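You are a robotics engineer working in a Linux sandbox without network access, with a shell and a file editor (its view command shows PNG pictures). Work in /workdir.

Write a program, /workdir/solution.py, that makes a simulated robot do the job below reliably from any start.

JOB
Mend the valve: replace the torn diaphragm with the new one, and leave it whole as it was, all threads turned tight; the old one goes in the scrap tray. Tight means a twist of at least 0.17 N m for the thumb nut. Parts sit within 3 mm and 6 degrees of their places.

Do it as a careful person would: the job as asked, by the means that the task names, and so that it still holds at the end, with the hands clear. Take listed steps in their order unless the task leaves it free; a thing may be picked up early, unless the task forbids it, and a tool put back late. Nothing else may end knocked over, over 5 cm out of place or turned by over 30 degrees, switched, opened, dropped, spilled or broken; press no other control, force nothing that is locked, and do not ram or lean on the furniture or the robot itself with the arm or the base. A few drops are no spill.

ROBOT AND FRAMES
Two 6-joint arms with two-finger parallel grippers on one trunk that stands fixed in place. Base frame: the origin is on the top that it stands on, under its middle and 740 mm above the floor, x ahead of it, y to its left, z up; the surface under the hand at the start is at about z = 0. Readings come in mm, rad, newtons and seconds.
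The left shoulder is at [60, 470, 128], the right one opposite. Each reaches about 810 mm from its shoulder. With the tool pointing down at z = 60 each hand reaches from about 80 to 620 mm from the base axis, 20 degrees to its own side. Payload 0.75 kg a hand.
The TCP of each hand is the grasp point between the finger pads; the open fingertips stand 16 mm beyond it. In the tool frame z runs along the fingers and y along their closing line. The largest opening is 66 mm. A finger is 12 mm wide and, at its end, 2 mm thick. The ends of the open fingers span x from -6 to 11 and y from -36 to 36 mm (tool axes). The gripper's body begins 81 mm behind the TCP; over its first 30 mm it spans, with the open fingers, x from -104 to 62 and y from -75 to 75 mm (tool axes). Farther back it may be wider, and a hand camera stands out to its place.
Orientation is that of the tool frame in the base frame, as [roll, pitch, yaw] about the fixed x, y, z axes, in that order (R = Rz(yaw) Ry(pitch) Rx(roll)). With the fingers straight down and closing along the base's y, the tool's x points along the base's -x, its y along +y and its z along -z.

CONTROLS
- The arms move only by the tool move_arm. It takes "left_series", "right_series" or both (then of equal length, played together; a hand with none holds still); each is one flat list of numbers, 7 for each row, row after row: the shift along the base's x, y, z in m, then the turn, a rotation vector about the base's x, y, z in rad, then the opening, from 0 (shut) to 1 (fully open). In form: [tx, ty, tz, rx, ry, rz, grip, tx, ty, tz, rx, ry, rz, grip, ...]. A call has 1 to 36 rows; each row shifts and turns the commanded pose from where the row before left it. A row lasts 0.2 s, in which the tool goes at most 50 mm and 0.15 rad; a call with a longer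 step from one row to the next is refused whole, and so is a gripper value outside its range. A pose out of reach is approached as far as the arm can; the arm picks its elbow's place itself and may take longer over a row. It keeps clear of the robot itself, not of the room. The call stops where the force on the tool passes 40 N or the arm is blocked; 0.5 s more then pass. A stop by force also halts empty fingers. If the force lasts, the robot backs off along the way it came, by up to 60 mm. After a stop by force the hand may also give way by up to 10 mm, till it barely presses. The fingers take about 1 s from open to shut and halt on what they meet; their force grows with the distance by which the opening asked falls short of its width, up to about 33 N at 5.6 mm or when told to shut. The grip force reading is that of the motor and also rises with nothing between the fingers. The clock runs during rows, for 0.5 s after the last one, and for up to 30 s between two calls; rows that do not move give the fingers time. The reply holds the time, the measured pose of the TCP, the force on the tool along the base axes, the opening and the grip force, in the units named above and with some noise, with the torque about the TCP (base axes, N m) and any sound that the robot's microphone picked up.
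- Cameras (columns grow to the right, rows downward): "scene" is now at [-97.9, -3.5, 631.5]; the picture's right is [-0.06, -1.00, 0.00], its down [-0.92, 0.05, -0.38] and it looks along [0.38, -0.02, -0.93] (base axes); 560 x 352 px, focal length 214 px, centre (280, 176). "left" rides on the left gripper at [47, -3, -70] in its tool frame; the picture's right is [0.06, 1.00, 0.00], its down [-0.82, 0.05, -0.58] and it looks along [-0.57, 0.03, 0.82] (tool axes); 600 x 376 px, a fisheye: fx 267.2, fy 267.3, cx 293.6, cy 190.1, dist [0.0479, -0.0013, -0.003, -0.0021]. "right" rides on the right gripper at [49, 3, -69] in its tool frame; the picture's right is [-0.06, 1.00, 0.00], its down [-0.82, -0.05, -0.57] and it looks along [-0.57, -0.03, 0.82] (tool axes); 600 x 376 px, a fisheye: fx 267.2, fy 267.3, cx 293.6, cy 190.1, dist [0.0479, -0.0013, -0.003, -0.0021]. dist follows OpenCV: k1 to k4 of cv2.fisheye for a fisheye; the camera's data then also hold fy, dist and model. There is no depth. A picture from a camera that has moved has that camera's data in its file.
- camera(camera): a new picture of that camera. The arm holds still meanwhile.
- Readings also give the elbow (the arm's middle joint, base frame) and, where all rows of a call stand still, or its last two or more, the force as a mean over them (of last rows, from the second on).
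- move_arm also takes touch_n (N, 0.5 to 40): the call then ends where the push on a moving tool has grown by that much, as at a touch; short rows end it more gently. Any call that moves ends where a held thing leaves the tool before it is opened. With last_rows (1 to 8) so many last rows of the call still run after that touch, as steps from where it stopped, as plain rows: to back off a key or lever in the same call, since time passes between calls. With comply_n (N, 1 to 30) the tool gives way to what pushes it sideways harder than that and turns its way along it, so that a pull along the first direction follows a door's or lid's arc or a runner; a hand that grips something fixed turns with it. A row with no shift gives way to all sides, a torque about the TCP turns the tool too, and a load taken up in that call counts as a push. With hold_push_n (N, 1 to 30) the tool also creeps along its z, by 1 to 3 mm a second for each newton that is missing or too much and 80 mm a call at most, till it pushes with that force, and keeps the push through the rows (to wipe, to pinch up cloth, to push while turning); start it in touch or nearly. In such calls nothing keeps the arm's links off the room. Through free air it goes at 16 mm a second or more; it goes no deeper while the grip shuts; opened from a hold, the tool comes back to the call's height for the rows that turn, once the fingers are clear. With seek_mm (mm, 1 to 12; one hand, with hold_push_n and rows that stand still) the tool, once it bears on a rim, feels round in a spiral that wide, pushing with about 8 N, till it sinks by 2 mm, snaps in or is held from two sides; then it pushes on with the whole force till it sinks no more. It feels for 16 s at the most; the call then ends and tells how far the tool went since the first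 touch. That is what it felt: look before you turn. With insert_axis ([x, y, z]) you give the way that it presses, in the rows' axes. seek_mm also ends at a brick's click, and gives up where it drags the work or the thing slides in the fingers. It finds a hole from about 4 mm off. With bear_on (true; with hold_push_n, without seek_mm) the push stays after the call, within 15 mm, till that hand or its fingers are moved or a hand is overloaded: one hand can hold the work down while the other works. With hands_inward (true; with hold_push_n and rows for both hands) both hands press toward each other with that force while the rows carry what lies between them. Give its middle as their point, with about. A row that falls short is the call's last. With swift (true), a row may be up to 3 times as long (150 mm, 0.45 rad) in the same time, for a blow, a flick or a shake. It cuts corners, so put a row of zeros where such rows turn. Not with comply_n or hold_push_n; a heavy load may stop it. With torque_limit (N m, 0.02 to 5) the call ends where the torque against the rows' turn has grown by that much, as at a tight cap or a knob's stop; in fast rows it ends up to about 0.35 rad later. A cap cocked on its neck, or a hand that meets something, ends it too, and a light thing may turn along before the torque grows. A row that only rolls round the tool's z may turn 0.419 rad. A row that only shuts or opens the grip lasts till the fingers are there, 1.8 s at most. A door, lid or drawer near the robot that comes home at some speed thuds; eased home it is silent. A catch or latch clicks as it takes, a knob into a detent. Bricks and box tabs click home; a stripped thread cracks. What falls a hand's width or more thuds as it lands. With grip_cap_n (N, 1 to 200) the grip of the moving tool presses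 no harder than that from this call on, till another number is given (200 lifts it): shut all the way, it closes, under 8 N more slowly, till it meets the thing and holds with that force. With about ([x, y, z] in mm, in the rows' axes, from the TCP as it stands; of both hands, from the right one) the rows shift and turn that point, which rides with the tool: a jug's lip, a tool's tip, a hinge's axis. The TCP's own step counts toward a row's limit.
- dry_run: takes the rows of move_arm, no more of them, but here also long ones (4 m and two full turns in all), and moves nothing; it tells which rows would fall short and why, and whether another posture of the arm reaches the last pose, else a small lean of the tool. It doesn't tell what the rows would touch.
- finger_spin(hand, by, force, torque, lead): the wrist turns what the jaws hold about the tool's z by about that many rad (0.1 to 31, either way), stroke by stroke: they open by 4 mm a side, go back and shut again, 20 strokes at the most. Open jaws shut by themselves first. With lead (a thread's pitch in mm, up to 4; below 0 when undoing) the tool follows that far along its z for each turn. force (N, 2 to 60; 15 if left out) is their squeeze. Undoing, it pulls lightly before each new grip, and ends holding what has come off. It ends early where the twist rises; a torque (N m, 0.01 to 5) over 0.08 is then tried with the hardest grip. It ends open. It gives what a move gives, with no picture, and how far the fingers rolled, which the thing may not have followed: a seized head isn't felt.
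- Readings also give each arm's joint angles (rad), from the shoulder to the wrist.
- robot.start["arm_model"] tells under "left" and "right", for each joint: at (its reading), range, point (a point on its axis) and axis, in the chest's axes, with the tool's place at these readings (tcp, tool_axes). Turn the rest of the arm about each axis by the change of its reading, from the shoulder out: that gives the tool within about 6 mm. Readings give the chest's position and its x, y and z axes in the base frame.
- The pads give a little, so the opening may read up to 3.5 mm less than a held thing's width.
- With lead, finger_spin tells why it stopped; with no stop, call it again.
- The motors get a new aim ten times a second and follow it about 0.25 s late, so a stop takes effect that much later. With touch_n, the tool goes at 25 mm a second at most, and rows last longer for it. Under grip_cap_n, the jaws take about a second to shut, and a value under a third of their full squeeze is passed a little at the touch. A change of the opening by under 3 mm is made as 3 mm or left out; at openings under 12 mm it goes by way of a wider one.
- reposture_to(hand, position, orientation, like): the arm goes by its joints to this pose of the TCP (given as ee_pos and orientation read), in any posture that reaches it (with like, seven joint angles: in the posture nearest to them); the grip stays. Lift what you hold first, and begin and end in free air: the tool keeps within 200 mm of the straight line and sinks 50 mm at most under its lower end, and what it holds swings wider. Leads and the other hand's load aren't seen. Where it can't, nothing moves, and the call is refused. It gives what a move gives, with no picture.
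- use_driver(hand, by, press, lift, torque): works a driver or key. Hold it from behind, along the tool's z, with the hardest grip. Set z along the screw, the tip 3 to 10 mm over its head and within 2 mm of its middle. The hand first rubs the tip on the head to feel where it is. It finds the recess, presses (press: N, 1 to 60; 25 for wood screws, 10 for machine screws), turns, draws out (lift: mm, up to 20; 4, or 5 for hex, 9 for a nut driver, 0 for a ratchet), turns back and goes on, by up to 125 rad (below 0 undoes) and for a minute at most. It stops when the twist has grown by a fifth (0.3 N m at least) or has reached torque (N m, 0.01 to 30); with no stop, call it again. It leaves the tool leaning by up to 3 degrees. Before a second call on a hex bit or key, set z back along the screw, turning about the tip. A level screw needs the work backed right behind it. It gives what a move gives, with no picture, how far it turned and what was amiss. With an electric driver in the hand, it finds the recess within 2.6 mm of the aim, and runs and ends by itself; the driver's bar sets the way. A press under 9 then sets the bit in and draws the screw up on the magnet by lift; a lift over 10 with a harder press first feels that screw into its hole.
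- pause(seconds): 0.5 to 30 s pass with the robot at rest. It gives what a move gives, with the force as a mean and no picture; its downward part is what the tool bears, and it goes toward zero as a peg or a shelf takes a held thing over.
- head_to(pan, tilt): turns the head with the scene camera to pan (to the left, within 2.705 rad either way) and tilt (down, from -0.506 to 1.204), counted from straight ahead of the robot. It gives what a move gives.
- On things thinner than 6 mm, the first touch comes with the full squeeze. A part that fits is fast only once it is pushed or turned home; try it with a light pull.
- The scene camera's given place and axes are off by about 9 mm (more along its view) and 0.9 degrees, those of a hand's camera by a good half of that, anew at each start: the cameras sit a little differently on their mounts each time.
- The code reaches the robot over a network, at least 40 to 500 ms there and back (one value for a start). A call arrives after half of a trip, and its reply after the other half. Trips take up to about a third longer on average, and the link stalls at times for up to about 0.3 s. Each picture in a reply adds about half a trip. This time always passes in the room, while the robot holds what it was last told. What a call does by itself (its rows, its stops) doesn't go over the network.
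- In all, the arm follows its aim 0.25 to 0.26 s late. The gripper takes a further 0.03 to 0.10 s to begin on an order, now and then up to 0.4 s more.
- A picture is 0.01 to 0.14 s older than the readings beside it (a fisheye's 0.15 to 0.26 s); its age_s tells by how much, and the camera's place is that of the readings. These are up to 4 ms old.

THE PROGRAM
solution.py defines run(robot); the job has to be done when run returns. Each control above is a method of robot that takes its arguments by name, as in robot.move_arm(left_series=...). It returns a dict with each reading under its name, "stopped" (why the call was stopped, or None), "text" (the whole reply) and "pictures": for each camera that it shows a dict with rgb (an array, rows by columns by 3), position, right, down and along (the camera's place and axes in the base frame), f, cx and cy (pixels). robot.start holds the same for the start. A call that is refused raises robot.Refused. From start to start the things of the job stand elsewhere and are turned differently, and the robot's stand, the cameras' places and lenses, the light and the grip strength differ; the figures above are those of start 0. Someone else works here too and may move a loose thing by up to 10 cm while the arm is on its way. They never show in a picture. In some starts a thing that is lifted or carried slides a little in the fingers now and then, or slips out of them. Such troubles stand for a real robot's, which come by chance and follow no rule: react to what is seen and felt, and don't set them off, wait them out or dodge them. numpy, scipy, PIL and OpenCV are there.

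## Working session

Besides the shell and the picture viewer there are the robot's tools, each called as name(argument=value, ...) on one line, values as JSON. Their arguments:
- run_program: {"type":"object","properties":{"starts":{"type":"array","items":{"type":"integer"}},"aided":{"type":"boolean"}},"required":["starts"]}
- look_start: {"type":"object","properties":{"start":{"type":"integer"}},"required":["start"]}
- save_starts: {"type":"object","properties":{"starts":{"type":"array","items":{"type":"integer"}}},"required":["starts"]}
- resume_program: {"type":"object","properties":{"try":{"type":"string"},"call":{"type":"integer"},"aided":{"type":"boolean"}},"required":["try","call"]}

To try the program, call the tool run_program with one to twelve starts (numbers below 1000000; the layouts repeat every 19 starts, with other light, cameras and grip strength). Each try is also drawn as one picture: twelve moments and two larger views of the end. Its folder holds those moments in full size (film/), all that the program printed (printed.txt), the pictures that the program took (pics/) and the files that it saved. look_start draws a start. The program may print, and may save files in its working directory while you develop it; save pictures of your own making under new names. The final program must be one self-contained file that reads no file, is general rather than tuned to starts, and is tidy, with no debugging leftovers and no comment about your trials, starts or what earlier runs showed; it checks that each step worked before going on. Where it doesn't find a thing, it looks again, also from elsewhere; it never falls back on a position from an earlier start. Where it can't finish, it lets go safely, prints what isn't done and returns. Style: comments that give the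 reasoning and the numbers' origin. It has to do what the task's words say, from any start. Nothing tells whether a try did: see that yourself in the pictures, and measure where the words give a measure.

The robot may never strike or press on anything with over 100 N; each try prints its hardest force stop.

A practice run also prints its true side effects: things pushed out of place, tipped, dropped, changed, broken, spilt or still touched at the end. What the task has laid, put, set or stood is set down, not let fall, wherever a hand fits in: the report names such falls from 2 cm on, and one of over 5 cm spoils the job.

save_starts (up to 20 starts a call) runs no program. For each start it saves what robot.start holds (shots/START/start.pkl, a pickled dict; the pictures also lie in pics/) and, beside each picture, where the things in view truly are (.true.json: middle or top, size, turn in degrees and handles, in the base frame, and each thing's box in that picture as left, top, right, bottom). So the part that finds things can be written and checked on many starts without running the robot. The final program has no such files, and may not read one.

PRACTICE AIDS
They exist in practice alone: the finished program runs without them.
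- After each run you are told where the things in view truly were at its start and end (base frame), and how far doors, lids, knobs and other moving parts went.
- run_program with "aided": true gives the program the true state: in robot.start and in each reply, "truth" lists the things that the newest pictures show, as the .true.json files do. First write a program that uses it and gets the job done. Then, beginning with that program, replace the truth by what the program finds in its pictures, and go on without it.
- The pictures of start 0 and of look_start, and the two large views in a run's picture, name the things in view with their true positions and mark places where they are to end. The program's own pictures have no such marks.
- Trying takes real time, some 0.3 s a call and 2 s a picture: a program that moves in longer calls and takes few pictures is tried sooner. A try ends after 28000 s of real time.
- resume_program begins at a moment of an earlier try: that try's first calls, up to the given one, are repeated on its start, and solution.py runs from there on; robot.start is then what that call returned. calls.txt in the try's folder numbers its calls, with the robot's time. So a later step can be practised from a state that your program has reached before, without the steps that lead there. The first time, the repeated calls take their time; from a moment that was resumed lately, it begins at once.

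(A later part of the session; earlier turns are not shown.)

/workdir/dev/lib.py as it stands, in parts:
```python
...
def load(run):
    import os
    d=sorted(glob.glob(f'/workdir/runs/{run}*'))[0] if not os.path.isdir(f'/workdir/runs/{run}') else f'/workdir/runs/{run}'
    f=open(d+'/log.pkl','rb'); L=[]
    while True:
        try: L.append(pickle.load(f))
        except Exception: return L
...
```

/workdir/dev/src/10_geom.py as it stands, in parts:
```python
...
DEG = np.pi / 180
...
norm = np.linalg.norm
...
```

```bash
cd /workdir/dev && cat src/20_vision.py src/30_shapes.py
```

```text
# ----------------------------------------------------------------- seeing

YELLOW, GREEN, BLUE, RED, BROWN, PAPER, LIGHT, STRIPED = range(8)


def ramp(value, low, high):
    return np.clip((value - low) / (high - low), 0, 1)


class View:
    """A picture, its lens, and the pose that its camera is believed to have."""

    def __init__(self, data):
        self.pose = frame(data["position"], np.array([data["right"], data["down"], data["along"]]).T)
        self.focal = np.array([data["f"], data.get("fy", data["f"])])
        self.centre = np.array([data["cx"], data["cy"]])
        self.dist = data.get("dist")
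        self.size = np.array(data["rgb"].shape[1::-1])
        self.fingers, self.hiding = [], []  # (pose in the camera's frame, solid) of what is in the way

        # The grey bench fills much of every picture, so it is the white balance: it becomes 1, 1, 1.
        rgb = data["rgb"].astype(np.float32)
        sample = cv2.blur(rgb, (5, 5))[::4, ::4].reshape(-1, 3) + 1
        if self.dist is not None:
            sample = sample[:len(sample) // 2]
        grey = sample[(sample.min(1) > 0.7 * sample.max(1))
                      & (sample.mean(1) > 0.5 * np.percentile(sample.mean(1), 90))]
        rgb /= np.median(grey if len(grey) else sample, axis=0)

        # Plain colour differences place an edge without bias ...
        r, g, b = cv2.split(rgb)
        self.shades = [r + 0.3 * g - 1.3 * b, 2 * g - 1.3 * r - 0.7 * b, b - r, (r - g) / (r + 0.1), r - b,
                       np.maximum(r, 0.7), (r + g + b) / 3]
        # ... and ratios, which shadows leave alone, tell what a pixel belongs to (0 to 1). Yellowness
        # and redness are 0.40 and 0.13 on brass, 0.25 and 0.22 on wood, 0.09 and 0.05 on the paper.
        r, g, b = cv2.split(cv2.GaussianBlur(rgb, (0, 0), 0.8))
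        most = np.maximum(np.maximum(r, g), b) + 0.1
        yellowness, redness = (np.minimum(r, g) - b) / most, (r - np.maximum(g, b)) / most
        brass = ramp(yellowness - abs(redness), 0.1, 0.2)
        self.classes = [brass,
                        ramp((g - np.maximum(r, b)) / most, 0.06, 0.18),
                        ramp((b - np.maximum(r, g)) / most, 0.15, 0.3),
                        ramp(redness, 0.3, 0.45),
                        ramp(np.minimum(yellowness, redness), 0.07, 0.12) * (1 - brass),
                        ramp((r - b) / most, 0.04, 0.08) * ramp(redness, 0.14, 0.1) * ramp(r, 0.95, 1.1),
                        ramp((r + g + b) / 3, 0.25, 0.8)]
        # Bright steel is as grey as the bench. Its narrow streaks tell it, where a plain edge has none.
        light, disc = (r + g + b) / 3, cv2.getStructuringElement(cv2.MORPH_ELLIPSE, (9, 9))
        streaks = cv2.morphologyEx(light, cv2.MORPH_CLOSE, disc) - cv2.morphologyEx(light, cv2.MORPH_OPEN, disc)
        steel = ramp(streaks - np.median(streaks), 0.04, 0.12) * (1 - np.max(self.classes[:BROWN], axis=0))
        self.shades.append(steel)
        self.classes.append(steel)
        self.bare = (abs(r - b) + abs(r - g) < 0.2 * most) & (g > 0.5) & (self.classes[PAPER] < 0.5)

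    def bend(self, angle):
        return np.polyval(np.r_[self.dist[::-1], 1], angle ** 2)

    def project(self, points):
        """Points in the camera's frame to pixels."""
        if self.dist is None:
            return points[..., :2] / np.maximum(points[..., 2:], 1) * self.focal + self.centre
        radius = np.hypot(points[..., :1], points[..., 1:2]) + 1e-9
        angle = np.arctan2(radius, points[..., 2:])
        return points[..., :2] / radius * angle * self.bend(np.minimum(angle, 1.3)) * self.focal + self.centre

    def pixels(self, points):
        return self.project(apply(inv(self.pose), points))

    def on_level(self, pixels, z):
        """Where the rays through these pixels meet the height z."""
        flat = (np.asarray(pixels, float) - self.centre) / self.focal
        radius = norm(flat, axis=-1, keepdims=True) + 1e-9
        angle = np.arctan(radius)
        if self.dist is not None:
            for _ in range(6):
                angle = radius / self.bend(angle)
        rays = np.concatenate([flat / radius * np.sin(angle), np.cos(angle)], -1) @ self.pose[:3, :3].T
        return self.pose[:3, 3] + rays * (z - self.pose[2, 3]) / np.minimum(rays[..., 2:], -0.01)

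    def inside(self, pixels, border=4):
        within = ((pixels > border) & (pixels < self.size - 1 - border)).all(-1)
        if self.dist is not None:  # the fisheye's circle ends 1.17 focal lengths out
            within &= norm((pixels - self.centre) / self.focal, axis=-1) < 1.12
        return within

    def clear(self, points):
        """Which points of the camera's frame lie in the picture and not behind the hand or its load."""
        seen = self.inside(self.project(points))
        for place, solid in self.hiding:
            back = inv(place)
            seen &= np.isinf(solid.entry(back[:3, 3], apply(back, points), 1.0))
        return seen

    def blobs(self, colour, least):
        """The pixels of each patch of this colour, largest first."""
        count, labels, stats, _ = cv2.connectedComponentsWithStats((self.classes[colour] > 0.5).astype(np.uint8))
        order = sorted(range(1, count), key=lambda i: -stats[i, cv2.CC_STAT_AREA])
        return [np.argwhere(labels == i)[:, ::-1] for i in order if stats[i, cv2.CC_STAT_AREA] >= least]


def sample(layers, colours, pixels):
    """For each edge point (row), the layer of its colour at several pixels (columns)."""
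    out = np.zeros(pixels.shape[:2], np.float32)
    for colour in np.unique(colours):
        rows = colours == colour
        out[rows] = cv2.remap(layers[int(colour)], pixels[rows].astype(np.float32), None,
                              cv2.INTER_LINEAR, borderMode=cv2.BORDER_REPLICATE)
    return out


# An outline is an array with one row for each edge point: its place, the edge's direction,
# the direction in which its colour fades, and that colour.

def ring(eye, centre, radius, colour, side="all", fades=1, count=36):
    """A level circle; side picks the part that faces the eye (front; near, if squarely) or faces away."""
    angles = np.arange(count) * 2 * np.pi / count
    out = np.c_[np.cos(angles), np.sin(angles), np.zeros(count)]
    points = centre + radius * out
    facing = ((eye - points) * out).sum(1) / norm(eye - points, axis=1)
    keep = {"all": facing < 2, "near": facing > 0.25, "front": facing > 0, "far": facing < 0}[side]
    return np.c_[points, np.cross((0, 0, 1), out), fades * out, np.full(count, colour)][keep]


def line(a, b, fades, colour, count):
    a, b = np.array(a, float), np.array(b, float)
    points = a + (b - a) * (np.arange(count)[:, None] + 0.5) / count
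    return np.c_[points, np.tile(np.r_[(b - a) / norm(b - a), fades, colour], (count, 1))]


def flanks(eye, x, y, radius, foot, top, colour, fades=1, count=5):
    """The two sides of an upright cylinder's silhouette."""
    away = np.hypot(eye[0] - x, eye[1] - y)
    if away < 1.3 * radius:
        return np.zeros((0, 10))
    rows = []
    for way in (1, -1):
        angle = np.arctan2(eye[1] - y, eye[0] - x) + way * np.arccos(radius / away)
        out = np.array([np.cos(angle), np.sin(angle), 0])
        rows.append(line((x, y, foot) + radius * out, (x, y, top) + radius * out, fades * out, colour, count))
    return np.vstack(rows)


def silhouette(eye, radius, foot, top, colour, count=36):
    """The border of an upright cylinder, from wherever it is seen."""
    return np.vstack([ring(eye, (0, 0, top), radius, colour, "far" if eye[2] > top else "front", count=count),
                      ring(eye, (0, 0, foot), radius, colour, "far" if eye[2] < foot else "front", count=count),
                      flanks(eye, 0, 0, radius, foot, top, colour, count=int((top - foot) / 3))])


def visible_outline(view, shape, place):
    """The outline points of a shape at this place (base frame) that the view can see."""
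    to_camera = inv(view.pose) @ place
    eye = inv(to_camera)[:3, 3]
    outline = shape.outline(eye)
    seen = view.clear(apply(to_camera, outline[:, :3]))
    for solid in shape.solids:  # shrunk a little, or a body would hide its own edges
        seen &= np.isinf(solid.entry(eye, outline[:, :3], -0.4))
    return outline[seen]


def in_picture(view, outline, to_camera):
    """The outline's pixels, and its normals in the picture, pointing where the colour fades."""
    pixels, ahead, aside = (view.project(apply(to_camera, outline[:, :3] + 0.1 * step))
                            for step in (0, outline[:, 3:6], outline[:, 6:9]))
    normals = (ahead - pixels)[:, ::-1] * (1, -1)
    normals /= norm(normals, axis=1, keepdims=True) + 1e-12
    return pixels, normals * np.sign((normals * (aside - pixels)).sum(1, keepdims=True))


def find_edges(view, outline, to_camera, reach):
    """For each outline point, the steepest fade of its colour within reach pixels along the normal."""
    pixels, normals = in_picture(view, outline, to_camera)
    steps = np.arange(-reach - 1.5, reach + 1.6, 0.5)
    profile = sample(view.shades, outline[:, 9], pixels[:, None] + normals[:, None] * steps[:, None])
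    fade = -2 * gaussian_filter1d(profile, 1.4, axis=1, order=1, mode="nearest")
    best = fade[:, 3:-3].argmax(1) + 3
    before, peak, after = (fade[np.arange(len(best)), best + k] for k in (-1, 0, 1))
    found = (peak >= before) & (peak >= after) & (peak > 0.05)  # the grain makes up to 0.04 a pixel
    offset = steps[best] + 0.25 * (before - after) / np.minimum(before - 2 * peak + after, -1e-6)
    return found, (pixels + normals * offset[:, None])[found], normals[found]


def contrast(view, outline, pixels, normals, width):
    """How well the colours change across the outline (-1 to 1), for each column of trial pixels."""
    step = width * normals[:, None]
    return (sample(view.classes, outline[:, 9], pixels - step)
            - sample(view.classes, outline[:, 9], pixels + step)).mean(0)


def search(view, shape, guess, reach, yaws=(0.0,)):
    """Slide a shape over the level at which it is guessed; give the place where its colours fit best."""
    steps = np.linspace(-reach, reach, 2 * min(12, int(reach)) + 1)
    shifts = np.array([(x, y, 0) for x in steps for y in steps])
    best, best_score = guess, 0.0
    for yaw in yaws:
        place = moved(guess, np.r_[0, 0, 0, 0, 0, yaw])
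        outline = visible_outline(view, shape, place)
        if len(outline) < 8:
            continue
        _, normals = in_picture(view, outline, inv(view.pose) @ place)
        trials = view.pixels(apply(place, outline[:, :3])[:, None] + shifts)
        score = contrast(view, outline, trials, normals, 2) + contrast(view, outline, trials, normals, 5)
        if score.max() > best_score:
            best, best_score = pose(shifts[score.argmax()]) @ place, score.max()
    return best


def refine(sightings, twist, spread, reach):
    """Robust Gauss-Newton steps that lay outlines on the edges found near them.

    sightings holds (view, outline, twist -> pose in the camera's frame); spread is how far each
    entry of the twist is expected to lie from zero. Gives the twist and the share of points that fit.
    """
    edges = [find_edges(view, outline, to_camera(twist), reach) for view, outline, to_camera in sightings]

    def misfit(t):
        return np.concatenate([((view.project(apply(to_camera(t), outline[found, :3])) - pixels) * normals).sum(1)
                               for (view, outline, to_camera), (found, pixels, normals) in zip(sightings, edges)])

    error = misfit(twist)
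    slopes = np.array([(misfit(twist + 1e-3 * step) - error) * 1e3 for step in np.diag(spread)]).T
    step = np.zeros(len(twist))
    for scale in np.geomspace(reach / 2, max(0.35, reach / 6), 6):
        # Neighbouring edge points err together, so each counts as if good to 0.7 pixel only.
        weighted = slopes.T / (1 + ((error + slopes @ step) / scale) ** 2) / max(0.7, scale) ** 2
        step = -np.linalg.solve(weighted @ slopes + np.eye(len(twist)), weighted @ error + twist / spread)
    twist = twist + step * spread
    view, outline, to_camera = sightings[0]
    rough = 1.0 if outline[0, 9] == STRIPED else 0.45  # mm by which a coil, or a knurl, departs from its outline
    tolerance = max(0.9, rough * view.focal[0] / norm(to_camera(twist)[:3, 3]))
    return twist, (abs(misfit(twist)) < tolerance).sum() / sum(len(outline) for _, outline, _ in sightings)


def fit(views, shape, guess, spread, reaches=(6, 4, 3, 2)):
    """The place of a shape near the guess, and the share of its visible outline that is found there."""
    spread = np.array(spread, float)
    twist, share = np.zeros(6), 0.0
    for reach in reaches:
        sightings = [(view, visible_outline(view, shape, moved(guess, twist)),
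                      lambda t, back=inv(view.pose): back @ moved(guess, t)) for view in views]
        sightings = [sighting for sighting in sightings if len(sighting[1]) >= 12]
        if not sightings:
            return guess, 0.0
        twist, share = refine(sightings, twist, spread, reach)
    return moved(guess, twist), share


def best_first(fits):
    return sorted(fits, key=lambda place_and_share: -place_and_share[1])


# ----------------------------------------------------------------- shapes
# Sizes in mm, measured by fitting these outlines to hand camera pictures from several sides.

STUDS = [(42.0, 42.0), (-42.0, -42.0), (42.0, -42.0), (-42.0, 42.0)]  # crosswise, as a flange is done up
BODY_TOP = 70.0
NUT_SEAT = 78.0
STUD_TOP = 91.0
TIPS = 16.0  # the fingertips stand this far beyond the TCP
WIDEST = 66.0
SIDES = np.array([(1, 0, 0), (0, 1, 0), (-1, 0, 0), (0, -1, 0)])


def finger_outline(opening):
    """Three straight edges of each finger in the tool frame: its end, its far side and its back."""
    rows = []
    for way in (1, -1):
        def at(x, out, z):
            return x, way * (opening / 2 + out), z
        rows += [line(at(6.5, 0.07, 16.2), at(-0.5, -0.04, 15.9), (0, way, 0), LIGHT, 8),
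                 line(at(-2.0, 0.15, 13.9), at(-23.0, 6.1, -44.5), (0, way, 0), LIGHT, 24),
                 line(at(9.0, 3.3, 13.15), at(15.3, 16.7, -17.65), (-1, -way, 0), LIGHT, 20)]
    return np.vstack(rows)


@functools.lru_cache(maxsize=None)
def finger_solids(opening):
    blade = [(-1.3, 0, 16), (8.3, 0, 16), (-1.3, 2, 16), (8.4, 2, 16), (-28, 7.5, -58), (35, 7.5, -58),
             (-10, 21, -27), (17, 21, -27), (-28, 34, -58), (30, 34, -58)]
    knuckle = list(itertools.product((15, 34), (6, 36), (-62, -36)))
    return [Solid([(x, way * (opening / 2 + out), z) for x, out, z in corners])
            for way in (1, -1) for corners in (blade, knuckle)]


def square(eye, half, foot, top, colour, fades=1, corner=6):
    """The silhouette of a square slab: the lower edge of the sides that show, else the upper one."""
    rows = []
    if eye[2] < foot:
        foot, top = top, foot
    for out in SIDES:
        middle = half * out + (0, 0, foot if eye @ out > half else top)
        along = (half - corner) * np.cross(out, (0, 0, 1))
        rows.append(line(middle - along, middle + along, fades * out, colour, 20))
    return np.vstack(rows)


# A shape's origin is the middle of its foot. period is the turn after which it looks the same (0 if
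# it is round), and middle the height about which its colour lies. The pads take it grip_height above
# its foot, where the opening reads width.

class Nut:
    name, colour, period, middle = "thumb nut", YELLOW, 0, 10.0
    radius, height, grip_height, width = 12.4, 15.0, 10.0, 23.0
    solids = [drum(radius, 5, height), drum(7, 0, 5)]

    @staticmethod
    def outline(eye):
        face, back, hole = (15, 5, 15) if eye[2] > 10 else (5, 15, 0)
        rows = [ring(eye, (0, 0, face), 12.4, YELLOW), ring(eye, (0, 0, back), 12.4, YELLOW, "near", count=24)]
        steepness = abs(eye[2] - 10) / norm(eye[:2])
        if steepness > 0.4:
            rows.append(ring(eye, (0, 0, hole), 3.0, YELLOW, fades=-1, count=14))
        if steepness < 1:  # the collar shows, but only where the head is not behind it
            collar = silhouette(eye, 7, 0, 5, YELLOW, 24)
            rows += [flanks(eye, 0, 0, 12.4, 5, 15, YELLOW, count=4),
                     collar[np.isinf(Nut.solids[0].entry(eye, 2 * collar[:, :3] - eye, 0.5))]]
        return np.vstack(rows)


class Bonnet:
    name, colour, period, middle = "bonnet", GREEN, 90 * DEG, 8.0
    radius, height, grip_height, width = 76.0, 72.0, 50.0, 29.5
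    solids = [block((-54, 54), (-54, 54), (0, 8)), drum(24, 8, 34), drum(15, 34, height)]

    @staticmethod
    def outline(eye):
        return np.vstack([square(eye, 54, 0.3, 7.8, GREEN), ring(eye, (0, 0, 45.4), 15, YELLOW, "near"),
                          ring(eye, (0, 0, 60.4), 15, YELLOW, "near", -1)])


class Spring:
    name, colour, period, middle = "spring", STRIPED, 0, 13.0
    radius, height, grip_height, width = 11.0, 26.0, 14.0, 20.0
    solids = [drum(10.7, 0.5, 25.5)]

    @staticmethod
    def outline(eye):
        return silhouette(eye, 10.7, 0.8, 25.2, STRIPED)


class NewDiaphragm:
    name, colour, period, middle = "new diaphragm", BLUE, 0, 3.0
    radius, height, grip_height, width = 29.0, 24.0, 15.5, 11.5
    solids = [drum(radius, 0, 6), drum(7, 6, height)]

    @classmethod
    def outline(cls, eye):
        face, back = (6, 2) if eye[2] > 3 else (0, 4)
        return np.vstack([ring(eye, (0, 0, face), 28.65, cls.colour, "far", count=60),
                          ring(eye, (0, 0, back), 28.65, cls.colour, "front", count=60),
                          ring(eye, (0, 0, 6), 7, cls.colour, "front", -1, 24),
                          ring(eye, (0, 0, 24), 7, LIGHT, "far", count=24)])


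class TornDiaphragm(NewDiaphragm):
    name, colour = "torn diaphragm", BROWN


class Tray:
    name, colour, period = "scrap tray", RED, 90 * DEG
    radius, height, floor = 85.0, 22.0, 4.0
    solids = [Solid(apply(upright(0, 0, 0, k * period), block((54, 60), (-60, 60), (0, 22)).corners))
              for k, period in enumerate([period] * 4)]

    @staticmethod
    def outline(eye):
        return square(eye, 57.2, 0, 22, RED, corner=11)


class Leaflet:
    """An A3 sheet on an easel; its origin is the middle of the sheet's foot, and it leans toward x."""

    name, colour = "leaflet", PAPER
    solids = [Solid([(x, y, z) for x, z in ((0, 0), (135, 265), (193, 0)) for y in (-210, 210)])]
    sheet = [(135 * k, y, 265 * k) for k in np.linspace(0.03, 0.4, 6) for y in range(-200, 201, 20)]

    @staticmethod
    def outline(eye):
        return np.vstack([line((0, -205, 0), (0, 205, 0), (-1, 0, 0), PAPER, 40)]
                         + [line((0, 210 * way, 0), (68, 210 * way, 133), (0, way, 0), PAPER, 20) for way in (1, -1)])


class Body:
    """The valve's body, its pipes (along y) and the board that they are screwed to."""

    solids = [block((-54, 54), (-54, 54), (58, BODY_TOP)), block((-28, 28), (-134, 134), (11, 62)),
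              block((-50, 50), (-130, 130), (0, 11))] + [drum(2.9, BODY_TOP, STUD_TOP, x, y) for x, y in STUDS]

    @staticmethod
    def outline(eye):
        rows = [square(eye, 54, 57.8, 69.7, LIGHT, -1)]
        for out in SIDES:
            middle, along = (50, 130, 0) * out, (45, 120, 0) * np.cross(out, (0, 0, 1))
            # Where the board's side shows, its upper and lower edge can't be told apart.
            if (eye - middle) @ out < 8:
                rows.append(line(middle - along + (0, 0, 11), middle + along + (0, 0, 11), out, BROWN, 24))
        for x, y in STUDS:
            rows += [flanks(eye, x, y, 2.9, 72, 85, LIGHT, count=8),
                     ring(eye, (x, y, STUD_TOP), 2.2, LIGHT, "far", count=16),
                     ring(eye, (x, y, BODY_TOP), 2.9, LIGHT, "near", count=16)]
        return np.vstack(rows)


class Stand:
    """The robot's own fixed parts: the arms' feet, and the camera's mast, which leans back."""

    solids = [drum(110, 0, 80, 60, 470), drum(110, 0, 80, 60, -470), drum(45, 0, 130),
              Solid([(x + dx, y, z) for x, z in ((0, 130), (-150, 500)) for dx in (-25, 25) for y in (-25, 25)])]


class Assembly:
    """Several shapes, each at its place in a common frame."""

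    def __init__(self, members):
        self.members = members
        self.solids = [Solid(apply(place, solid.corners)) for shape, place in members for solid in shape.solids]

    def outline(self, eye):
        rows = []
        for shape, place in self.members:
            own = shape.outline(apply(inv(place), eye))
            turn = place[:3, :3].T
            rows.append(np.c_[apply(place, own[:, :3]), own[:, 3:6] @ turn, own[:, 6:9] @ turn, own[:, 9]])
        return np.vstack(rows)


class Valve(Assembly):
    name, colour, period, radius = "valve", GREEN, 180 * DEG, 76.0

    def __init__(self):
        super().__init__([(Body, np.eye(4)), (Bonnet, upright(0, 0, BODY_TOP))]
                         + [(Nut, upright(x, y, NUT_SEAT)) for x, y in STUDS])


def sightings(view, shape, level, spread=(10, 10, 3, 0.005, 0.005, 0.1)):
    """Every place where the shape stands on the bench, with its share of fitting edges, best first.

    level is about the height at which its colour shows. The leaflet's drawings have the same colours,
    but not the size and the perspective that the real things would have there.
    """
    found = []
    for blob in view.blobs(shape.colour, 10)[:12]:
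        middle = view.on_level(blob.mean(0), level)
        if norm(middle) < 700:
            yaws = np.arange(0, shape.period + DEG, 6 * DEG)
            guess = search(view, shape, upright(*middle[:2]), min(24, shape.radius), yaws)
            found.append(fit([view], shape, guess, spread, (8, 6, 4, 3, 2)))
    return best_first(found)


def leaflet_sightings(view):
    """The same for the leaflet: any straight border of paper may be its foot, from either corner on."""
    found = []
    for border in cv2.findContours((view.classes[PAPER] > 0.5).astype(np.uint8), cv2.RETR_LIST,
                                   cv2.CHAIN_APPROX_SIMPLE)[-2]:
        corners = view.on_level(cv2.approxPolyDP(border, 2, True)[:, 0], 0)
        for a, b in zip(corners, np.roll(corners, 1, 0)):
            if 70 < norm(b - a) < 480 and norm(a) < 750:
                yaw = np.arctan2(a[0] - b[0], b[1] - a[1])
                for end, way in ((a, 1), (b, -1)):
                    guess = upright(*end, yaw) @ pose((0, 210 * way, 0))
                    place, share = fit([view], Leaflet, guess, (30, 30, 10, 0.02, 0.02, 0.1), (10, 8, 6, 4, 3))
                    share *= view.inside(view.pixels(apply(place, Leaflet.outline(None)[:, :3]))).mean()
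                    sheet = view.pixels(apply(place, Leaflet.sheet))
                    paper = sample(view.classes, np.array([PAPER]), sheet[None])[0] * view.inside(sheet)
                    found.append((place, share * min(1, paper.mean() / 0.6)))  # drawings cover the rest
    return best_first(found)


def best_of(found, least_share):
    return found[0][0] if found and found[0][1] > least_share else None


def mount_from_fingers(shots, given):
    """The camera's true pose in the tool frame, from pictures of the fingers at known openings."""
    steps = np.arange(-16, 16.1, 2)
    shifts = np.array(list(itertools.product(steps, repeat=3)))
    score = 0
    for opening, view in shots:
        outline = finger_outline(opening)
        _, normals = in_picture(view, outline, inv(given))
        trials = view.project(apply(inv(given), outline[:, None, :3] - shifts))
        score = score + contrast(view, outline, trials, normals, 3) + contrast(view, outline, trials, normals, 6)
    twist = np.r_[shifts[score.argmax()], 0, 0, 0]
    sightings = [(view, finger_outline(opening), lambda t: inv(moved(given, t))) for opening, view in shots]
    for reach in (8, 5, 3, 2):
        twist, share = refine(sightings, twist, np.array([5, 5, 5, 0.01, 0.01, 0.01]), reach)
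    return moved(given, twist), share
```

```bash
cd /workdir/dev && cat dbg.py build.sh x2.py resume.py tr.sh ed.py; ./tr.sh 020 'stroke|felt|reply|WRUNG' 860 920 | cut -c1-260
```

```text
# ---- development only
import pickle, sys, time
np.set_printoptions(precision=2,suppress=True,linewidth=220)
def dg(t): return np.r_[t[:3],t[3:]/DEG]
_tf=open('trace.txt','w'); _lf=open('log.pkl','wb'); _n=[0,0.0]
def TRACE(*a):
    print(f'[{_n[0]} {_n[1]:.0f}s]',*[round(float(x),3) if isinstance(x,(float,np.floating)) else x for x in a],file=_tf,flush=True)
def KEEP(*a): pickle.dump((_n[0],)+a,_lf); _lf.flush()
class Spy:
    def __init__(s,r): s._r=r; s.start=r.start; s.Refused=r.Refused; s.truth=r.start.get('truth'); KEEP('start',{},r.start)
    def __getattr__(s,k):
        f=getattr(s._r,k)
        def g(**kw):
            r=f(**kw); _n[0]+=1; _n[1]=r.get('t',_n[1]); KEEP(k,kw,r)
            if r.get('truth'): s.truth=r['truth']
            ex={a:b for a,b in r.items() if not a.startswith(('left','right','chest','head','stops so','stopped in')) and a not in('text','t','truth','pictures','taken') and b}
            if ex: TRACE('   reply',k,ex)
            return r
        return g
_J=[None]
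def TRUE(thing):
    job=_J[0]; T=job.robot.truth or []; off=job.__dict__.get('offset',np.zeros(3)); c=apply(thing.place,(0,0,thing.shape.height/2))+off
    T=[t for t in T if thing.shape.name in t['name'] and 'centre' in t]
    if not T: return ''
    t=min(T,key=lambda t:norm(t['centre']-c)); return f"TRUE {np.array(t['centre']).astype(int)} yaw {t['yaw']} tilt {t['tilt']} mine {c.round(1)}"
def freeze(job):
    ids={id(t):('T',i) for i,t in enumerate(job.things)}; ids.update({id(a):('A',i) for i,a in enumerate(job.arms)})
    def enc(v):
        if id(v) in ids: return ('@ref',)+ids[id(v)]
        if isinstance(v,type): return ('@cls',v.__name__)
        if isinstance(v,list): return [enc(x) for x in v]
        return v
    d=lambda o:{k:enc(v) for k,v in o.__dict__.items() if k not in('robot','reading')}
    return dict(job=d(job),arms=[d(a) for a in job.arms],things=[d(t) for t in job.things])
def thaw(job,S):
    things=[Thing(None,None) for _ in S['things']]; arms=job.arms
    def dec(v):
        if isinstance(v,tuple) and len(v) and isinstance(v[0],str) and v[0]=='@ref': return (things if v[1]=='T' else arms)[v[2]]
        if isinstance(v,tuple) and len(v) and isinstance(v[0],str) and v[0]=='@cls': return globals()[v[1]]
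        if isinstance(v,list): return [dec(x) for x in v]
        return v
    for o,d in zip([job]+arms+things,[S['job']]+S['arms']+S['things']): o.__dict__.update({k:dec(v) for k,v in d.items()})
RESUME=None; OpenBody=Body
def devrun(robot,steps):
    if RESUME:
        fake=dict(position=[0,0,0],right=[1,0,0],down=[0,1,0],along=[0,0,1],f=1,cx=0,cy=0,rgb=np.full((40,40,3),99,np.uint8))
        robot.start['pictures']=dict(left=fake,right=fake)
    robot=Spy(robot); job=_J[0]=Job(robot); first=0
    if RESUME:
        import base64,zlib
        first,_n[0],S=pickle.loads(zlib.decompress(base64.b64decode(RESUME))); thaw(job,S)
    try:
        for k in range(first,99):
            KEEP('state',k,freeze(job))
            if k==0:
                job.survey()
                if robot.start.get('truth'):
                    b=[t for t in robot.start['truth'] if 'bonnet' in t['name']][0]; job.offset=(b['centre']-job.body.place[:3,3])*(1,1,0); TRACE('offset',job.offset)
                continue
            S=steps(job)
            if k>len(S): break
            TRACE('=== STEP',k,S[k-1][0],'cpu',time.process_time()); job.persist(*S[k-1][1:])
        print('ALL DONE'); TRACE('=== END')
    except Exception as e:
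        import traceback; TRACE(traceback.format_exc()); print('FAILED in step',k,repr(e))
        if not isinstance(e,Trouble): return
    job.withdraw()
#!/bin/bash
# build.sh extra-files... : development build of solution.py
cd /workdir/dev; cat src/*.py dbg.py "$@" > ../solution.py; python3 -m py_compile ../solution.py; rm -rf ../__pycache__
def run(robot): devrun(robot,lambda job:job.steps())
# resume.py run step -> writes res.py, prints the call number
from lib import *
import base64,zlib
L=load(sys.argv[1]); e=[e for e in L if e[1]=='state' and e[2]==int(sys.argv[2])][0]
open('/workdir/dev/res.py','w').write('RESUME=%r\n'%base64.b64encode(zlib.compress(pickle.dumps((e[2],e[0],e[3])))).decode()); print('call',e[0])
#!/bin/bash
# tr.sh run pattern [from-call to-call]
f=$(ls -d /workdir/runs/$1* | head -1)/trace.txt; [ -d /workdir/runs/$1 ] && f=/workdir/runs/$1/trace.txt
awk -v a=${3:-0} -v b=${4:-999999} '/^\[[0-9]+ /{n=substr($1,2)+0} n>=a&&n<=b' $f | grep -E -- "$2" | sed 's/  */ /g; s/np.float64//g; s/array//g; s/\[ /[/g; s/ \]/]/g' | cut -c1-${W:-190}
def sub(f,a,b,n=1):
    p='/workdir/dev/src/'+f if not f.startswith('/') else f
    import glob; p=glob.glob(p+'*')[0]; s=open(p).read()
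    assert s.count(a)>=1,(f,a); assert n==0 or s.count(a)==n,(f,a,s.count(a)); open(p,'w').write(s.replace(a,b))
def cut(f,a,b,new):
    import glob; p=glob.glob('/workdir/dev/src/'+f+'*')[0]; s=open(p).read(); i=s.index(a); j=s.index(b,i+1) if b else len(s); open(p,'w').write(s[:i]+new+s[j:])
[864 1192s] felt [0. 0.03 0.02]
[864 1192s] stroke 78.604 -31.82 [3.57 -0.34 22.92] 23.6 [-1.3 1.7 0.3] 0.017 TRUE [302 142 86] yaw 155.0 tilt 0 mi
[869 1199s] felt [0.07 0.05 0.04]
[869 1199s] stroke 78.516 -30.33 [1.17 -0.21 23.01] 23.6 [2.7 -2.3 0.2] 0.053 TRUE [302 142 86] yaw 130.0 tilt 0 mi
[873 1204s] reply move_arm {'stopped': 'stopped in row 5 (left hand): the torque grew by the amount asked; the commanded pose is now the measured one'}
[875 1206s] felt [-0.11 -0.08 -0.05]
[875 1206s] stroke 78.431 -17.094 [2.42 -0.02 23.29] 22.3 [2.1 -1.7 0.5] -0.08 TRUE [302 142 86] yaw 114.0 tilt 0 mi
[881 1213s] reply move_arm {'stopped': 'stopped in row 7 (left hand): the torque grew by the amount asked; the commanded pose is now the measured one'}
[883 1215s] felt [-0.2 -0.1 -0.07]
[883 1215s] stroke 78.384 -20.182 [5.33 -0.34 23.32] 22.2 [2.5 -2.6 0.4] -0.123 TRUE [302 142 86] yaw 110.0 tilt 0 mi
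[885 1219s] reply move_arm {'stopped': 'stopped in row 7 (left hand): the torque grew by the amount asked; the commanded pose is now the measured one'}
[887 1221s] felt [-0.25 -0.12 -0.07]
[887 1221s] stroke 78.328 -23.045 [6.11 -0.24 23.46] 22.2 [2.4 -2.5 0.3] -0.147 TRUE [302 142 85] yaw 107.0 tilt 0 mi
[891 1227s] reply move_arm {'stopped': 'stopped in row 7 (left hand): the torque grew by the amount asked; the commanded pose is now the measured one'}
[893 1229s] felt [-0.19 -0.1 -0.07]
[893 1229s] stroke 78.264 -25.689 [6.69 -0.14 23.75] 22.2 [1.3 -2.7 -0.2] -0.12 TRUE [302 142 85] yaw 105.0 tilt 0 mi
[897 1235s] reply move_arm {'stopped': 'stopped in row 7 (left hand): the torque grew by the amount asked; the commanded pose is now the measured one'}
[899 1238s] felt [-0.18 -0.14 -0.08]
[899 1238s] stroke 78.192 -27.116 [8.24 -0.38 23.48] 22.2 [1.6 -3. 0.3] -0.133 TRUE [302 142 85] yaw 105.0 tilt 0 mi
[905 1246s] reply move_arm {'stopped': 'stopped in row 7 (left hand): the torque grew by the amount asked; the commanded pose is now the measured one'}
[907 1248s] felt [-0.15 -0.08 -0.09]
[907 1248s] stroke 78.117 -26.999 [4.1 -0.21 24.02] 22.3 [0.5 -2.5 0.6] -0.107 TRUE [302 142 85] yaw 104.0 tilt 0 mi
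[909 1252s] reply move_arm {'stopped': 'stopped in row 7 (left hand): the torque grew by the amount asked; the commanded pose is now the measured one'}
[911 1254s] felt [-0.1 -0.05 -0.06]
[911 1254s] stroke 78.042 -27.804 [5.57 -0.19 24.56] 22.2 [1.3 -1.4 2.1] -0.07 TRUE [302 142 85] yaw 103.0 tilt 0 mi
[915 1260s] felt [0.3 0.21 0.13]
[915 1260s] stroke 78.0 -28.781 [5.49 -0.35 24.81] 22.2 [-2. 3.4 0.7] 0.213 TRUE [302 142 85] yaw 100.0 tilt 0 mi
[916 1262s] WRUNG 0.212 0.002
```

```bash
cd /workdir/dev && sed -n 866,873p ../runs/020/calls.txt | cut -c1-200; cat > ../solution.py <<'EOF'
import numpy as np
def nut(r):
    T=[t for t in r.get('truth',[]) if 'nut' in t['name']]
    if not T: return None
    t=min(T,key=lambda t:np.linalg.norm(np.array(t['centre'])-(302,142,86))); return t
def run(robot):
    r=robot.camera(camera='left'); print(nut(r))
    for tq in (0.17,0.17,0.2,0.25,0.3,0.4):
        y0=robot.pause(seconds=0.5)['left_joint angles'][6]
        r=robot.finger_spin(hand='left',by=0.6,torque=tq,lead=1)
        t=nut(r)
        print(tq,t and t['yaw'],r['left_ee_pos'],round(r['left_joint angles'][6]-y0,2),r['left_width'],{a:b for a,b in r.items() if not a.startswith(('left','right','chest','head','stops so')) and a not in('text','truth','pictures') and b})
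        d=r['left_joint angles'][6]-y0
        n=int(abs(d)/0.14)+1
        r=robot.move_arm(left_series=[0,0,0,0,0,d/n,31/66]*n); print('  back',round(r['left_joint angles'][6]-y0,2))
EOF
```

```text
sed: can't read ../runs/020/calls.txt: No such file or directory
```

resume_program(try="020", call=870, aided=true)

```text
refused: try: one of 012_start8, 012_start4, 013_start3, 013_start0, 013_start4, 014_start0, 015_start0, 016_start0, 017_start0, 018_start0, 019_start0, 020_start0
```

resume_program(try="020_start0", call=870, aided=true)

```text
start 0: the program ran to its end; ended at 1284 s after 19 calls; force stops 0; side effects: none; picture: runs/021_start0/film.png
truly, at the start (base frame, mm): new diaphragm middle [143.0, 216.0, 12.0], turned 10.0 degrees; valve bonnet middle [260.0, 100.0, 106.0], turned -90.0 degrees; thumb nut middle [218.0, 142.0, 85.0], turned -90.0 degrees; thumb nut middle [302.0, 142.0, 85.0], turned -90.0 degrees; thumb nut middle [218.0, 58.0, 85.0], turned -90.0 degrees; thumb nut middle [302.0, 58.0, 85.0], turned -90.0 degrees; scrap tray top [227.0, -143.0, 4.0], turned -54.0 degrees; leaflet middle [495.0, 97.0, 133.0], turned -92.0 degrees
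truly, at the end (base frame, mm): valve bonnet middle [260.0, 100.0, 106.0], turned -90.0 degrees; thumb nut middle [201.0, 306.0, 8.0], turned 52.0 degrees; thumb nut middle [302.0, 142.0, 86.0], turned 114.0 degrees; thumb nut middle [144.0, 45.0, 8.0], turned -173.0 degrees; thumb nut middle [124.0, 123.0, 8.0], turned -60.0 degrees; torn diaphragm middle [232.0, -146.0, 16.0], turned 96.0 degrees; scrap tray top [228.0, -146.0, 4.0], turned -54.0 degrees; leaflet middle [495.0, 97.0, 133.0], turned -92.0 degrees; scrap tray middle [228.0, -146.0, 11.0], turned -54.0 degrees
{'name': 'thumb nut', 'centre': [302.0, 142.0, 86.0], 'size': [25.0, 25.0, 15.0], 'yaw': 130.0, 'tilt': 0, 'foot_top_z': [78.0, 93.0]}
0.17 118.0 [303.8, 143.0, 101.1] -0.19 35.5 {'stopped': 'the twist at the wrist rose to the torque asked for', 't': 1213.4, 'fingers rolled': 0.105, 'strokes': 2}
  back -0.38
0.17 118.0 [302.8, 142.9, 100.5] -0.21 37.2 {'stopped': 'the twist at the wrist rose to the torque asked for', 't': 1227.7, 'fingers rolled': 0.192, 'strokes': 2}
  back -0.41
0.2 117.0 [303.2, 143.7, 99.3] -0.27 37.8 {'stopped': 'the twist at the wrist rose to the torque asked for', 't': 1242.5, 'fingers rolled': 0.244, 'strokes': 2}
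  back -0.53
0.25 117.0 [303.9, 143.7, 100.6] 0.36 37.8 {'t': 1259.4, 'fingers rolled': 0.593, 'strokes': 1}
  back 0.73
0.3 115.0 [303.3, 143.7, 100.6] -0.6 37.9 {'t': 1267.7, 'fingers rolled': 0.593, 'strokes': 1}
  back -1.2
0.4 114.0 [304.9, 143.7, 101.7] 0.47 35.5 {'t': 1282.8, 'fingers rolled': 0.593, 'strokes': 1}
  back 0.93
```

```bash
cd /workdir/dev
W=170 ./tr.sh 020 'stroke|reply|gauge|settle|TROUBLE|MOUTH|SEAT|measure|aim' 1370 1430
```

```text
[1374 1861s] settle 6 [-0.38 -0.58 -0.04 -0.08 -0.14 -0.11]
[1381 1868s] MOUTH thumb nut [-1.87 1.77 7.39 0.79 0.58 0.09] TRUE [216 144 99] yaw 53.0 tilt 2 mine [216.4 143.9 98.9]
[1382 1874s] reply move_arm {'stopped': 'stopped in row 2 (left hand): it sank and bears again, or is held from two sides; the commanded pose is now the measured one', 't
[1387 1879s] SEAT [-0.17 -0.09 0.38 1.47 0.89 0.25] [-4. 5.6 16.] TRUE [218 142 91] yaw 55.0 tilt 0 mine [218.1 141.9 91.9]
[1390 1883s] measure thumb nut [-0.35 -0.27 1.16 -0.11 0.15 -0.] 0.78 [212.55 139.98 85.16] TRUE [218 142 92] yaw 55.0 tilt 0 mine [218.2 142.2 91.5]
[1392 1885s] aim left [-0.2 0.72 0.14 -0.23 -0.42 -0.04] 0.928 165
[1392 1885s] gauge [0. 0. 6.] [0.34 0.2 5.59] 0.981 TRUE [218 142 92] yaw 55.0 tilt 0 mine [218.2 142.2 91.5]
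[1394 1887s] settle 2 [0.56 -0.69 0.66 -0.09 -0.22 -0.1]
[1397 1889s] aim left [-0.11 -0.07 -0.39 0.02 -0.07 -0.01] 0.921 151
[1397 1889s] gauge [0.34 0.2 5.59] [-0.31 0.11 6.75] 0.812 TRUE [218 142 91] yaw 55.0 tilt 0 mine [218.5 142.4 91.1]
[1398 1891s] settle 0 [-1.17 1.8 -6.98 0.91 0.23 -0.12]
[1399 1897s] stroke 84.753 -84.506 [5.54 -10.03 30.51] 0.0 [1.7 0.9 20.3] 0.02 TRUE [218 142 91] yaw -36.0 tilt 0 mi
[1399 1897s] TROUBLE the fingers came off a nut
[1403 1904s] aim left [0.16 0.01 0.04 -0.03 0.03 0.04] 0.928 167
[1403 1904s] gauge [-0.31 0.11 6.75] [-0.3 0.12 6.73] 0.981 TRUE [218 142 91] yaw -38.0 tilt 0 mine [217.9 142.3 92.3]
[1404 1905s] settle 1 [-0.1 0.18 -1.13 -0.08 0.14 -0.31]
[1407 1907s] aim left [-0.07 0.04 -0.22 -0.02 0.02 0.05] 0.915 143
[1407 1907s] gauge [-0.3 0.12 6.73] [-0.26 0. 6.55] 0.804 TRUE [218 142 91] yaw -38.0 tilt 0 mine [217.9 142.3 92.2]
[1408 1909s] stroke 84.552 -86.678 [5.31 -0.04 22.89] 22.5 [-1.7 0.9 6.6] 0.03 TRUE [218 142 91] yaw -112.0 tilt 0 m
[1412 1914s] settle 3 [-0.03 0.98 -0.6 0.46 -0. 0.26]
[1413 1916s] stroke 84.0 -87.091 [3.36 0.21 23.1] 22.3 [-3. 2.8 6.8] 0.01 TRUE [218 142 91] yaw 159.0 tilt 0 mi
[1417 1921s] settle 3 [-0.35 -0.21 -0.24 0.3 -0.24 -0.02]
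[1418 1923s] stroke 83.758 -87.317 [4.29 -0.01 22.17] 22.3 [-2.8 1.5 2.6] 0.01 TRUE [218 142 91] yaw 69.0 tilt 0 min
[1422 1928s] settle 3 [-0.21 0.48 -0.45 -0.34 -0.32 -0.13]
[1423 1930s] stroke 83.516 -86.164 [2.61 0.11 23.03] 22.3 [-1.4 2.1 7.8] -0.02 TRUE [218 142 90] yaw -20.0 tilt 0 mi
[1427 1935s] settle 3 [-0.11 -0.32 0.22 -0.44 -0.31 0.38]
[1428 1937s] stroke 83.276 -87.356 [3.66 0.13 22.58] 22.3 [-1.3 1.2 4.4] 0.03 TRUE [218 142 90] yaw -111.0 tilt 0 m
```

```bash
cd /workdir/dev && cat lib.py | head -60; python3 - <<'EOF'
from lib import *
L=load('020')
for e in L:
    if 1390<=e[0]<=1424 and e[1]=='move_arm':
        r=e[3]; rows=np.array(e[2]['left_series']).reshape(-1,7)
        print(e[0],len(rows),(rows[:,:3].sum(0)*1000).round(1),(rows[:,3:6].sum(0)/DEG).round(1),r['left_ee_pos'],r['left_wrist_force'],r['left_width'],r['left_joint angles'][6])
EOF
```

```text
import glob,pickle,json,sys
for _f in sorted(glob.glob('/workdir/dev/src/*.py')): exec(compile(open(_f).read(),_f,'exec'))
np.set_printoptions(precision=2,suppress=True,linewidth=220)
def rd(r,side): return pose(r[side+'_ee_pos'],Rotation.from_euler('xyz',r[side+'_orientation']).as_rotvec())
def dg(t): return np.r_[t[:3],t[3:]/DEG]
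def load(run):
    import os
    d=sorted(glob.glob(f'/workdir/runs/{run}*'))[0] if not os.path.isdir(f'/workdir/runs/{run}') else f'/workdir/runs/{run}'
    f=open(d+'/log.pkl','rb'); L=[]
    while True:
        try: L.append(pickle.load(f))
        except Exception: return L
def TRACE(*a): pass
def br(x,g=0.7): return (255*(x/255.)**g).astype(np.uint8)
def grid(ims,cols,out='/workdir/m.png'):
    ims=list(ims)
    while len(ims)%cols: ims.append(ims[0]*0)
    cv2.imwrite(out,np.vstack([np.hstack(ims[i:i+cols]) for i in range(0,len(ims),cols)])[...,::-1])
def dimfit(VS,make,g0,free=True,reaches=(4,3,2)):
    """make(g)->shape in world frame. linearised fit of dimensions and view poses"""
    names=list(g0); g=np.array([g0[n] for n in names],float); N=len(VS); K=len(g)
    for reach in reaches:
        sh=make(dict(zip(names,g))); alts=[make(dict(zip(names,g+1e-3*e))) for e in np.eye(K)]; Js=[];Es=[]
        for k,v in enumerate(VS):
            M=inv(v.pose); eye=v.pose[:3,3]; o=sh.outline(eye); seen=v.clear(apply(M,o[:,:3]))
            for s in sh.solids: seen&=np.isinf(s.entry(eye,o[:,:3],-.4))
            f,px,n=find_edges(v,o[seen],M,reach); idx=np.flatnonzero(seen)[f]
            r=lambda MM,oo:((v.project(apply(MM,oo[idx,:3]))-px)*n).sum(1)
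            e=r(M,o); J=np.zeros((len(e),K+6*N))
            for j,a in enumerate(alts):
                oo=a.outline(eye)
                if len(oo)==len(o): J[:,j]=(r(M,oo)-e)*1e3
            if free:
                for j in range(6): J[:,K+6*k+j]=(r(M@moved(np.eye(4),np.eye(6)[j]*1e-5),o)-e)*1e5
            Js.append(J);Es.append(e)
        J=np.vstack(Js);e=np.concatenate(Es);x=np.zeros(J.shape[1])
        for sc in (2,1,.5,.35,.35,.35):
            W=J.T/(1+((e+J@x)/sc)**2); x=-np.linalg.solve(W@J+1e-2*np.eye(len(x)),W@e)
        g+=x[:K]
        for k,v in enumerate(VS): v.pose=inv(inv(v.pose)@moved(np.eye(4),x[K+6*k:K+6*k+6]))
    print(dict(zip(names,g.round(2).tolist())),np.median(abs(e+J@x))); return dict(zip(names,g))
def draw(v,rgb,items,k=2,crop=None,rot=True):
    im=cv2.resize(br(rgb),None,fx=k,fy=k,interpolation=cv2.INTER_CUBIC)
    for shape,place in items:
        o=visible_outline(v,shape,place)
        if not len(o): continue
        M=inv(v.pose)@place; f,px,n=find_edges(v,o,M,2); p=v.project(apply(M,o[:,:3])); good=np.zeros(len(o),bool); good[f]=abs(((p[f]-px)*n).sum(1))<.9
        for a,b in zip(p,good): cv2.circle(im,tuple(int(x) for x in np.round((a+.5)*k-.5)),1,(0,255,255) if b else (255,0,255),-1)
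    if rot: im=im[::-1,::-1]
    if crop: im=im[int(crop[1]*k):int(crop[3]*k),int(crop[0]*k):int(crop[2]*k)]
    return np.ascontiguousarray(im)
def KEEP(*a): pass
def TRUE(*a): return ''
def views(run,lo=0,hi=10**9):
    """hand views with pose: list of (call, View, rgb, things, truth)"""
    L=load(run); out=[]; last=None
    for e in L:
        if e[1]=='camera' and e[2]['camera']!='scene': last=e
        if e[1]=='view' and lo<=e[0]<=hi:
            d=last[3]['pictures'][last[2]['camera']]; v=View(d); v.pose=e[2]; v.mount=e[3]; v.width=e[4]
1391 7 [-0.8  0.9  3.6] [-3.8 -3.8 43.8] [224.5, 140.5, 133.5] [1.1, -2.6, -1.0] 31.5 1.176
1393 3 [  0.    1.1 -16. ] [-0.2  2.  -0.1] [223.5, 141.9, 125.1] [0.3, -1.1, 1.8] 31.5 1.147
1394 2 [ 1.4 -3.  -0.3] [-0.1 -0.  -0. ] [223.5, 142.0, 121.8] [-0.9, 2.0, -0.2] 31.5 1.147
1395 4 [ -0.6   1.5 -16.4] [ 0.3 -0.  -0.2] [224.6, 139.5, 115.0] [-2.5, 3.8, 15.5] 32.2 1.147
1396 1 [0. 0. 0.] [0. 0. 0.] [224.6, 139.5, 115.0] [-2.2, 3.8, 17.4] 32.2 1.147
1398 2 [-2.4  1.3 -6.9] [ 1.   0.5 -0.2] [224.5, 139.6, 115.0] [-1.4, 3.3, 23.3] 32.2 1.143
1399 5 [0. 0. 0.] [ -0.    2.3 -85.5] [231.4, 140.0, 115.1] [1.7, 0.9, 20.3] 0.0 -0.36
1400 2 [0. 0. 0.] [0. 0. 0.] [230.3, 139.4, 114.7] [0.7, -1.5, 0.3] 12.0 -0.36
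1401 6 [ 0.5 -0.5 46.5] [-0.8 -0.4  0.2] [222.9, 143.5, 137.3] [1.2, -1.0, -1.3] 12.0 -0.342
1402 12 [ 1.  -2.3 -5. ] [ 0.3 -0.6 84.8] [223.4, 141.1, 139.5] [-1.2, 2.1, -0.1] 31.9 1.182
1404 3 [  0.    1.5 -17.9] [-2.1  1.6  0. ] [223.4, 141.0, 124.7] [0.0, -0.2, 0.9] 31.9 1.157
1405 4 [ -0.2   0.2 -16.1] [-0.1  0.2 -0.4] [223.0, 140.6, 109.3] [0.1, -0.1, 0.5] 31.9 1.155
1406 1 [0. 0. 0.] [0. 0. 0.] [223.0, 140.6, 109.2] [0.0, 0.3, 1.5] 31.9 1.155
1408 5 [0. 0. 0.] [ -3.4  -1.4 -86.8] [221.8, 140.1, 107.0] [-1.7, 0.9, 6.6] 22.5 -0.428
1409 5 [0. 0. 0.] [ 3.4  1.4 86.8] [223.1, 143.8, 105.7] [-0.9, 2.0, 0.1] 31.3 1.148
1410 2 [-0.1 -5.7  3.8] [-0.9 -0.4 -0.4] [223.8, 139.3, 108.5] [0.0, 2.5, -1.2] 31.6 1.148
1411 2 [-0.3  4.8 -3.9] [0.7 0.4 0.1] [223.7, 139.4, 108.4] [0.4, 0.7, 1.2] 31.5 1.148
1412 2 [-0.2  1.7 -1.5] [ 0.3  0.1 -0.1] [223.3, 140.1, 107.7] [0.0, -0.1, 0.6] 31.3 1.141
1413 5 [0. 0. 0.] [ -3.5  -1.3 -86.8] [221.5, 142.1, 106.5] [-3.0, 2.8, 6.8] 22.3 -0.442
1414 5 [0. 0. 0.] [ 3.5  1.3 86.8] [222.8, 144.6, 104.1] [-0.8, 2.2, -1.3] 31.3 1.138
1415 2 [ 0.1 -6.5  5.2] [-1.  -0.5  0.2] [222.6, 139.4, 108.3] [-0.7, 4.9, -1.2] 31.6 1.152
1416 2 [ 0.8  4.8 -3.5] [ 0.7  0.3 -0. ] [222.7, 139.5, 108.3] [-1.3, 2.2, -0.5] 31.6 1.15
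1417 2 [ 0.5  1.7 -1.1] [ 0.2  0.1 -0.1] [223.6, 141.3, 107.1] [-0.6, -0.9, 1.2] 31.3 1.145
1418 5 [0. 0. 0.] [ -3.5  -1.4 -86.8] [221.7, 141.1, 105.4] [-2.8, 1.5, 2.6] 22.3 -0.443
1419 5 [0. 0. 0.] [ 3.5  1.4 86.8] [223.9, 145.1, 104.8] [-0.2, 2.0, -0.4] 31.3 1.136
1420 2 [-1.6 -5.8  4.2] [0.1 0.  0.1] [222.3, 139.3, 108.4] [-0.9, 3.8, -0.4] 31.6 1.15
1421 2 [ 1.9  3.5 -4.1] [0.2 0.1 0. ] [223.6, 139.5, 107.2] [0.7, -1.6, 0.7] 31.3 1.145
1422 2 [-0.9  2.8 -0.6] [0.7 0.3 0.4] [223.5, 140.6, 107.1] [0.2, 0.6, 0.3] 31.3 1.148
1423 5 [0. 0. 0.] [ -4.1  -0.1 -86.8] [221.8, 142.4, 105.9] [-1.4, 2.1, 7.8] 22.3 -0.422
1424 5 [0. 0. 0.] [ 4.1  0.1 86.8] [223.5, 145.2, 104.3] [-0.9, 1.7, -1.1] 31.3 1.145
```

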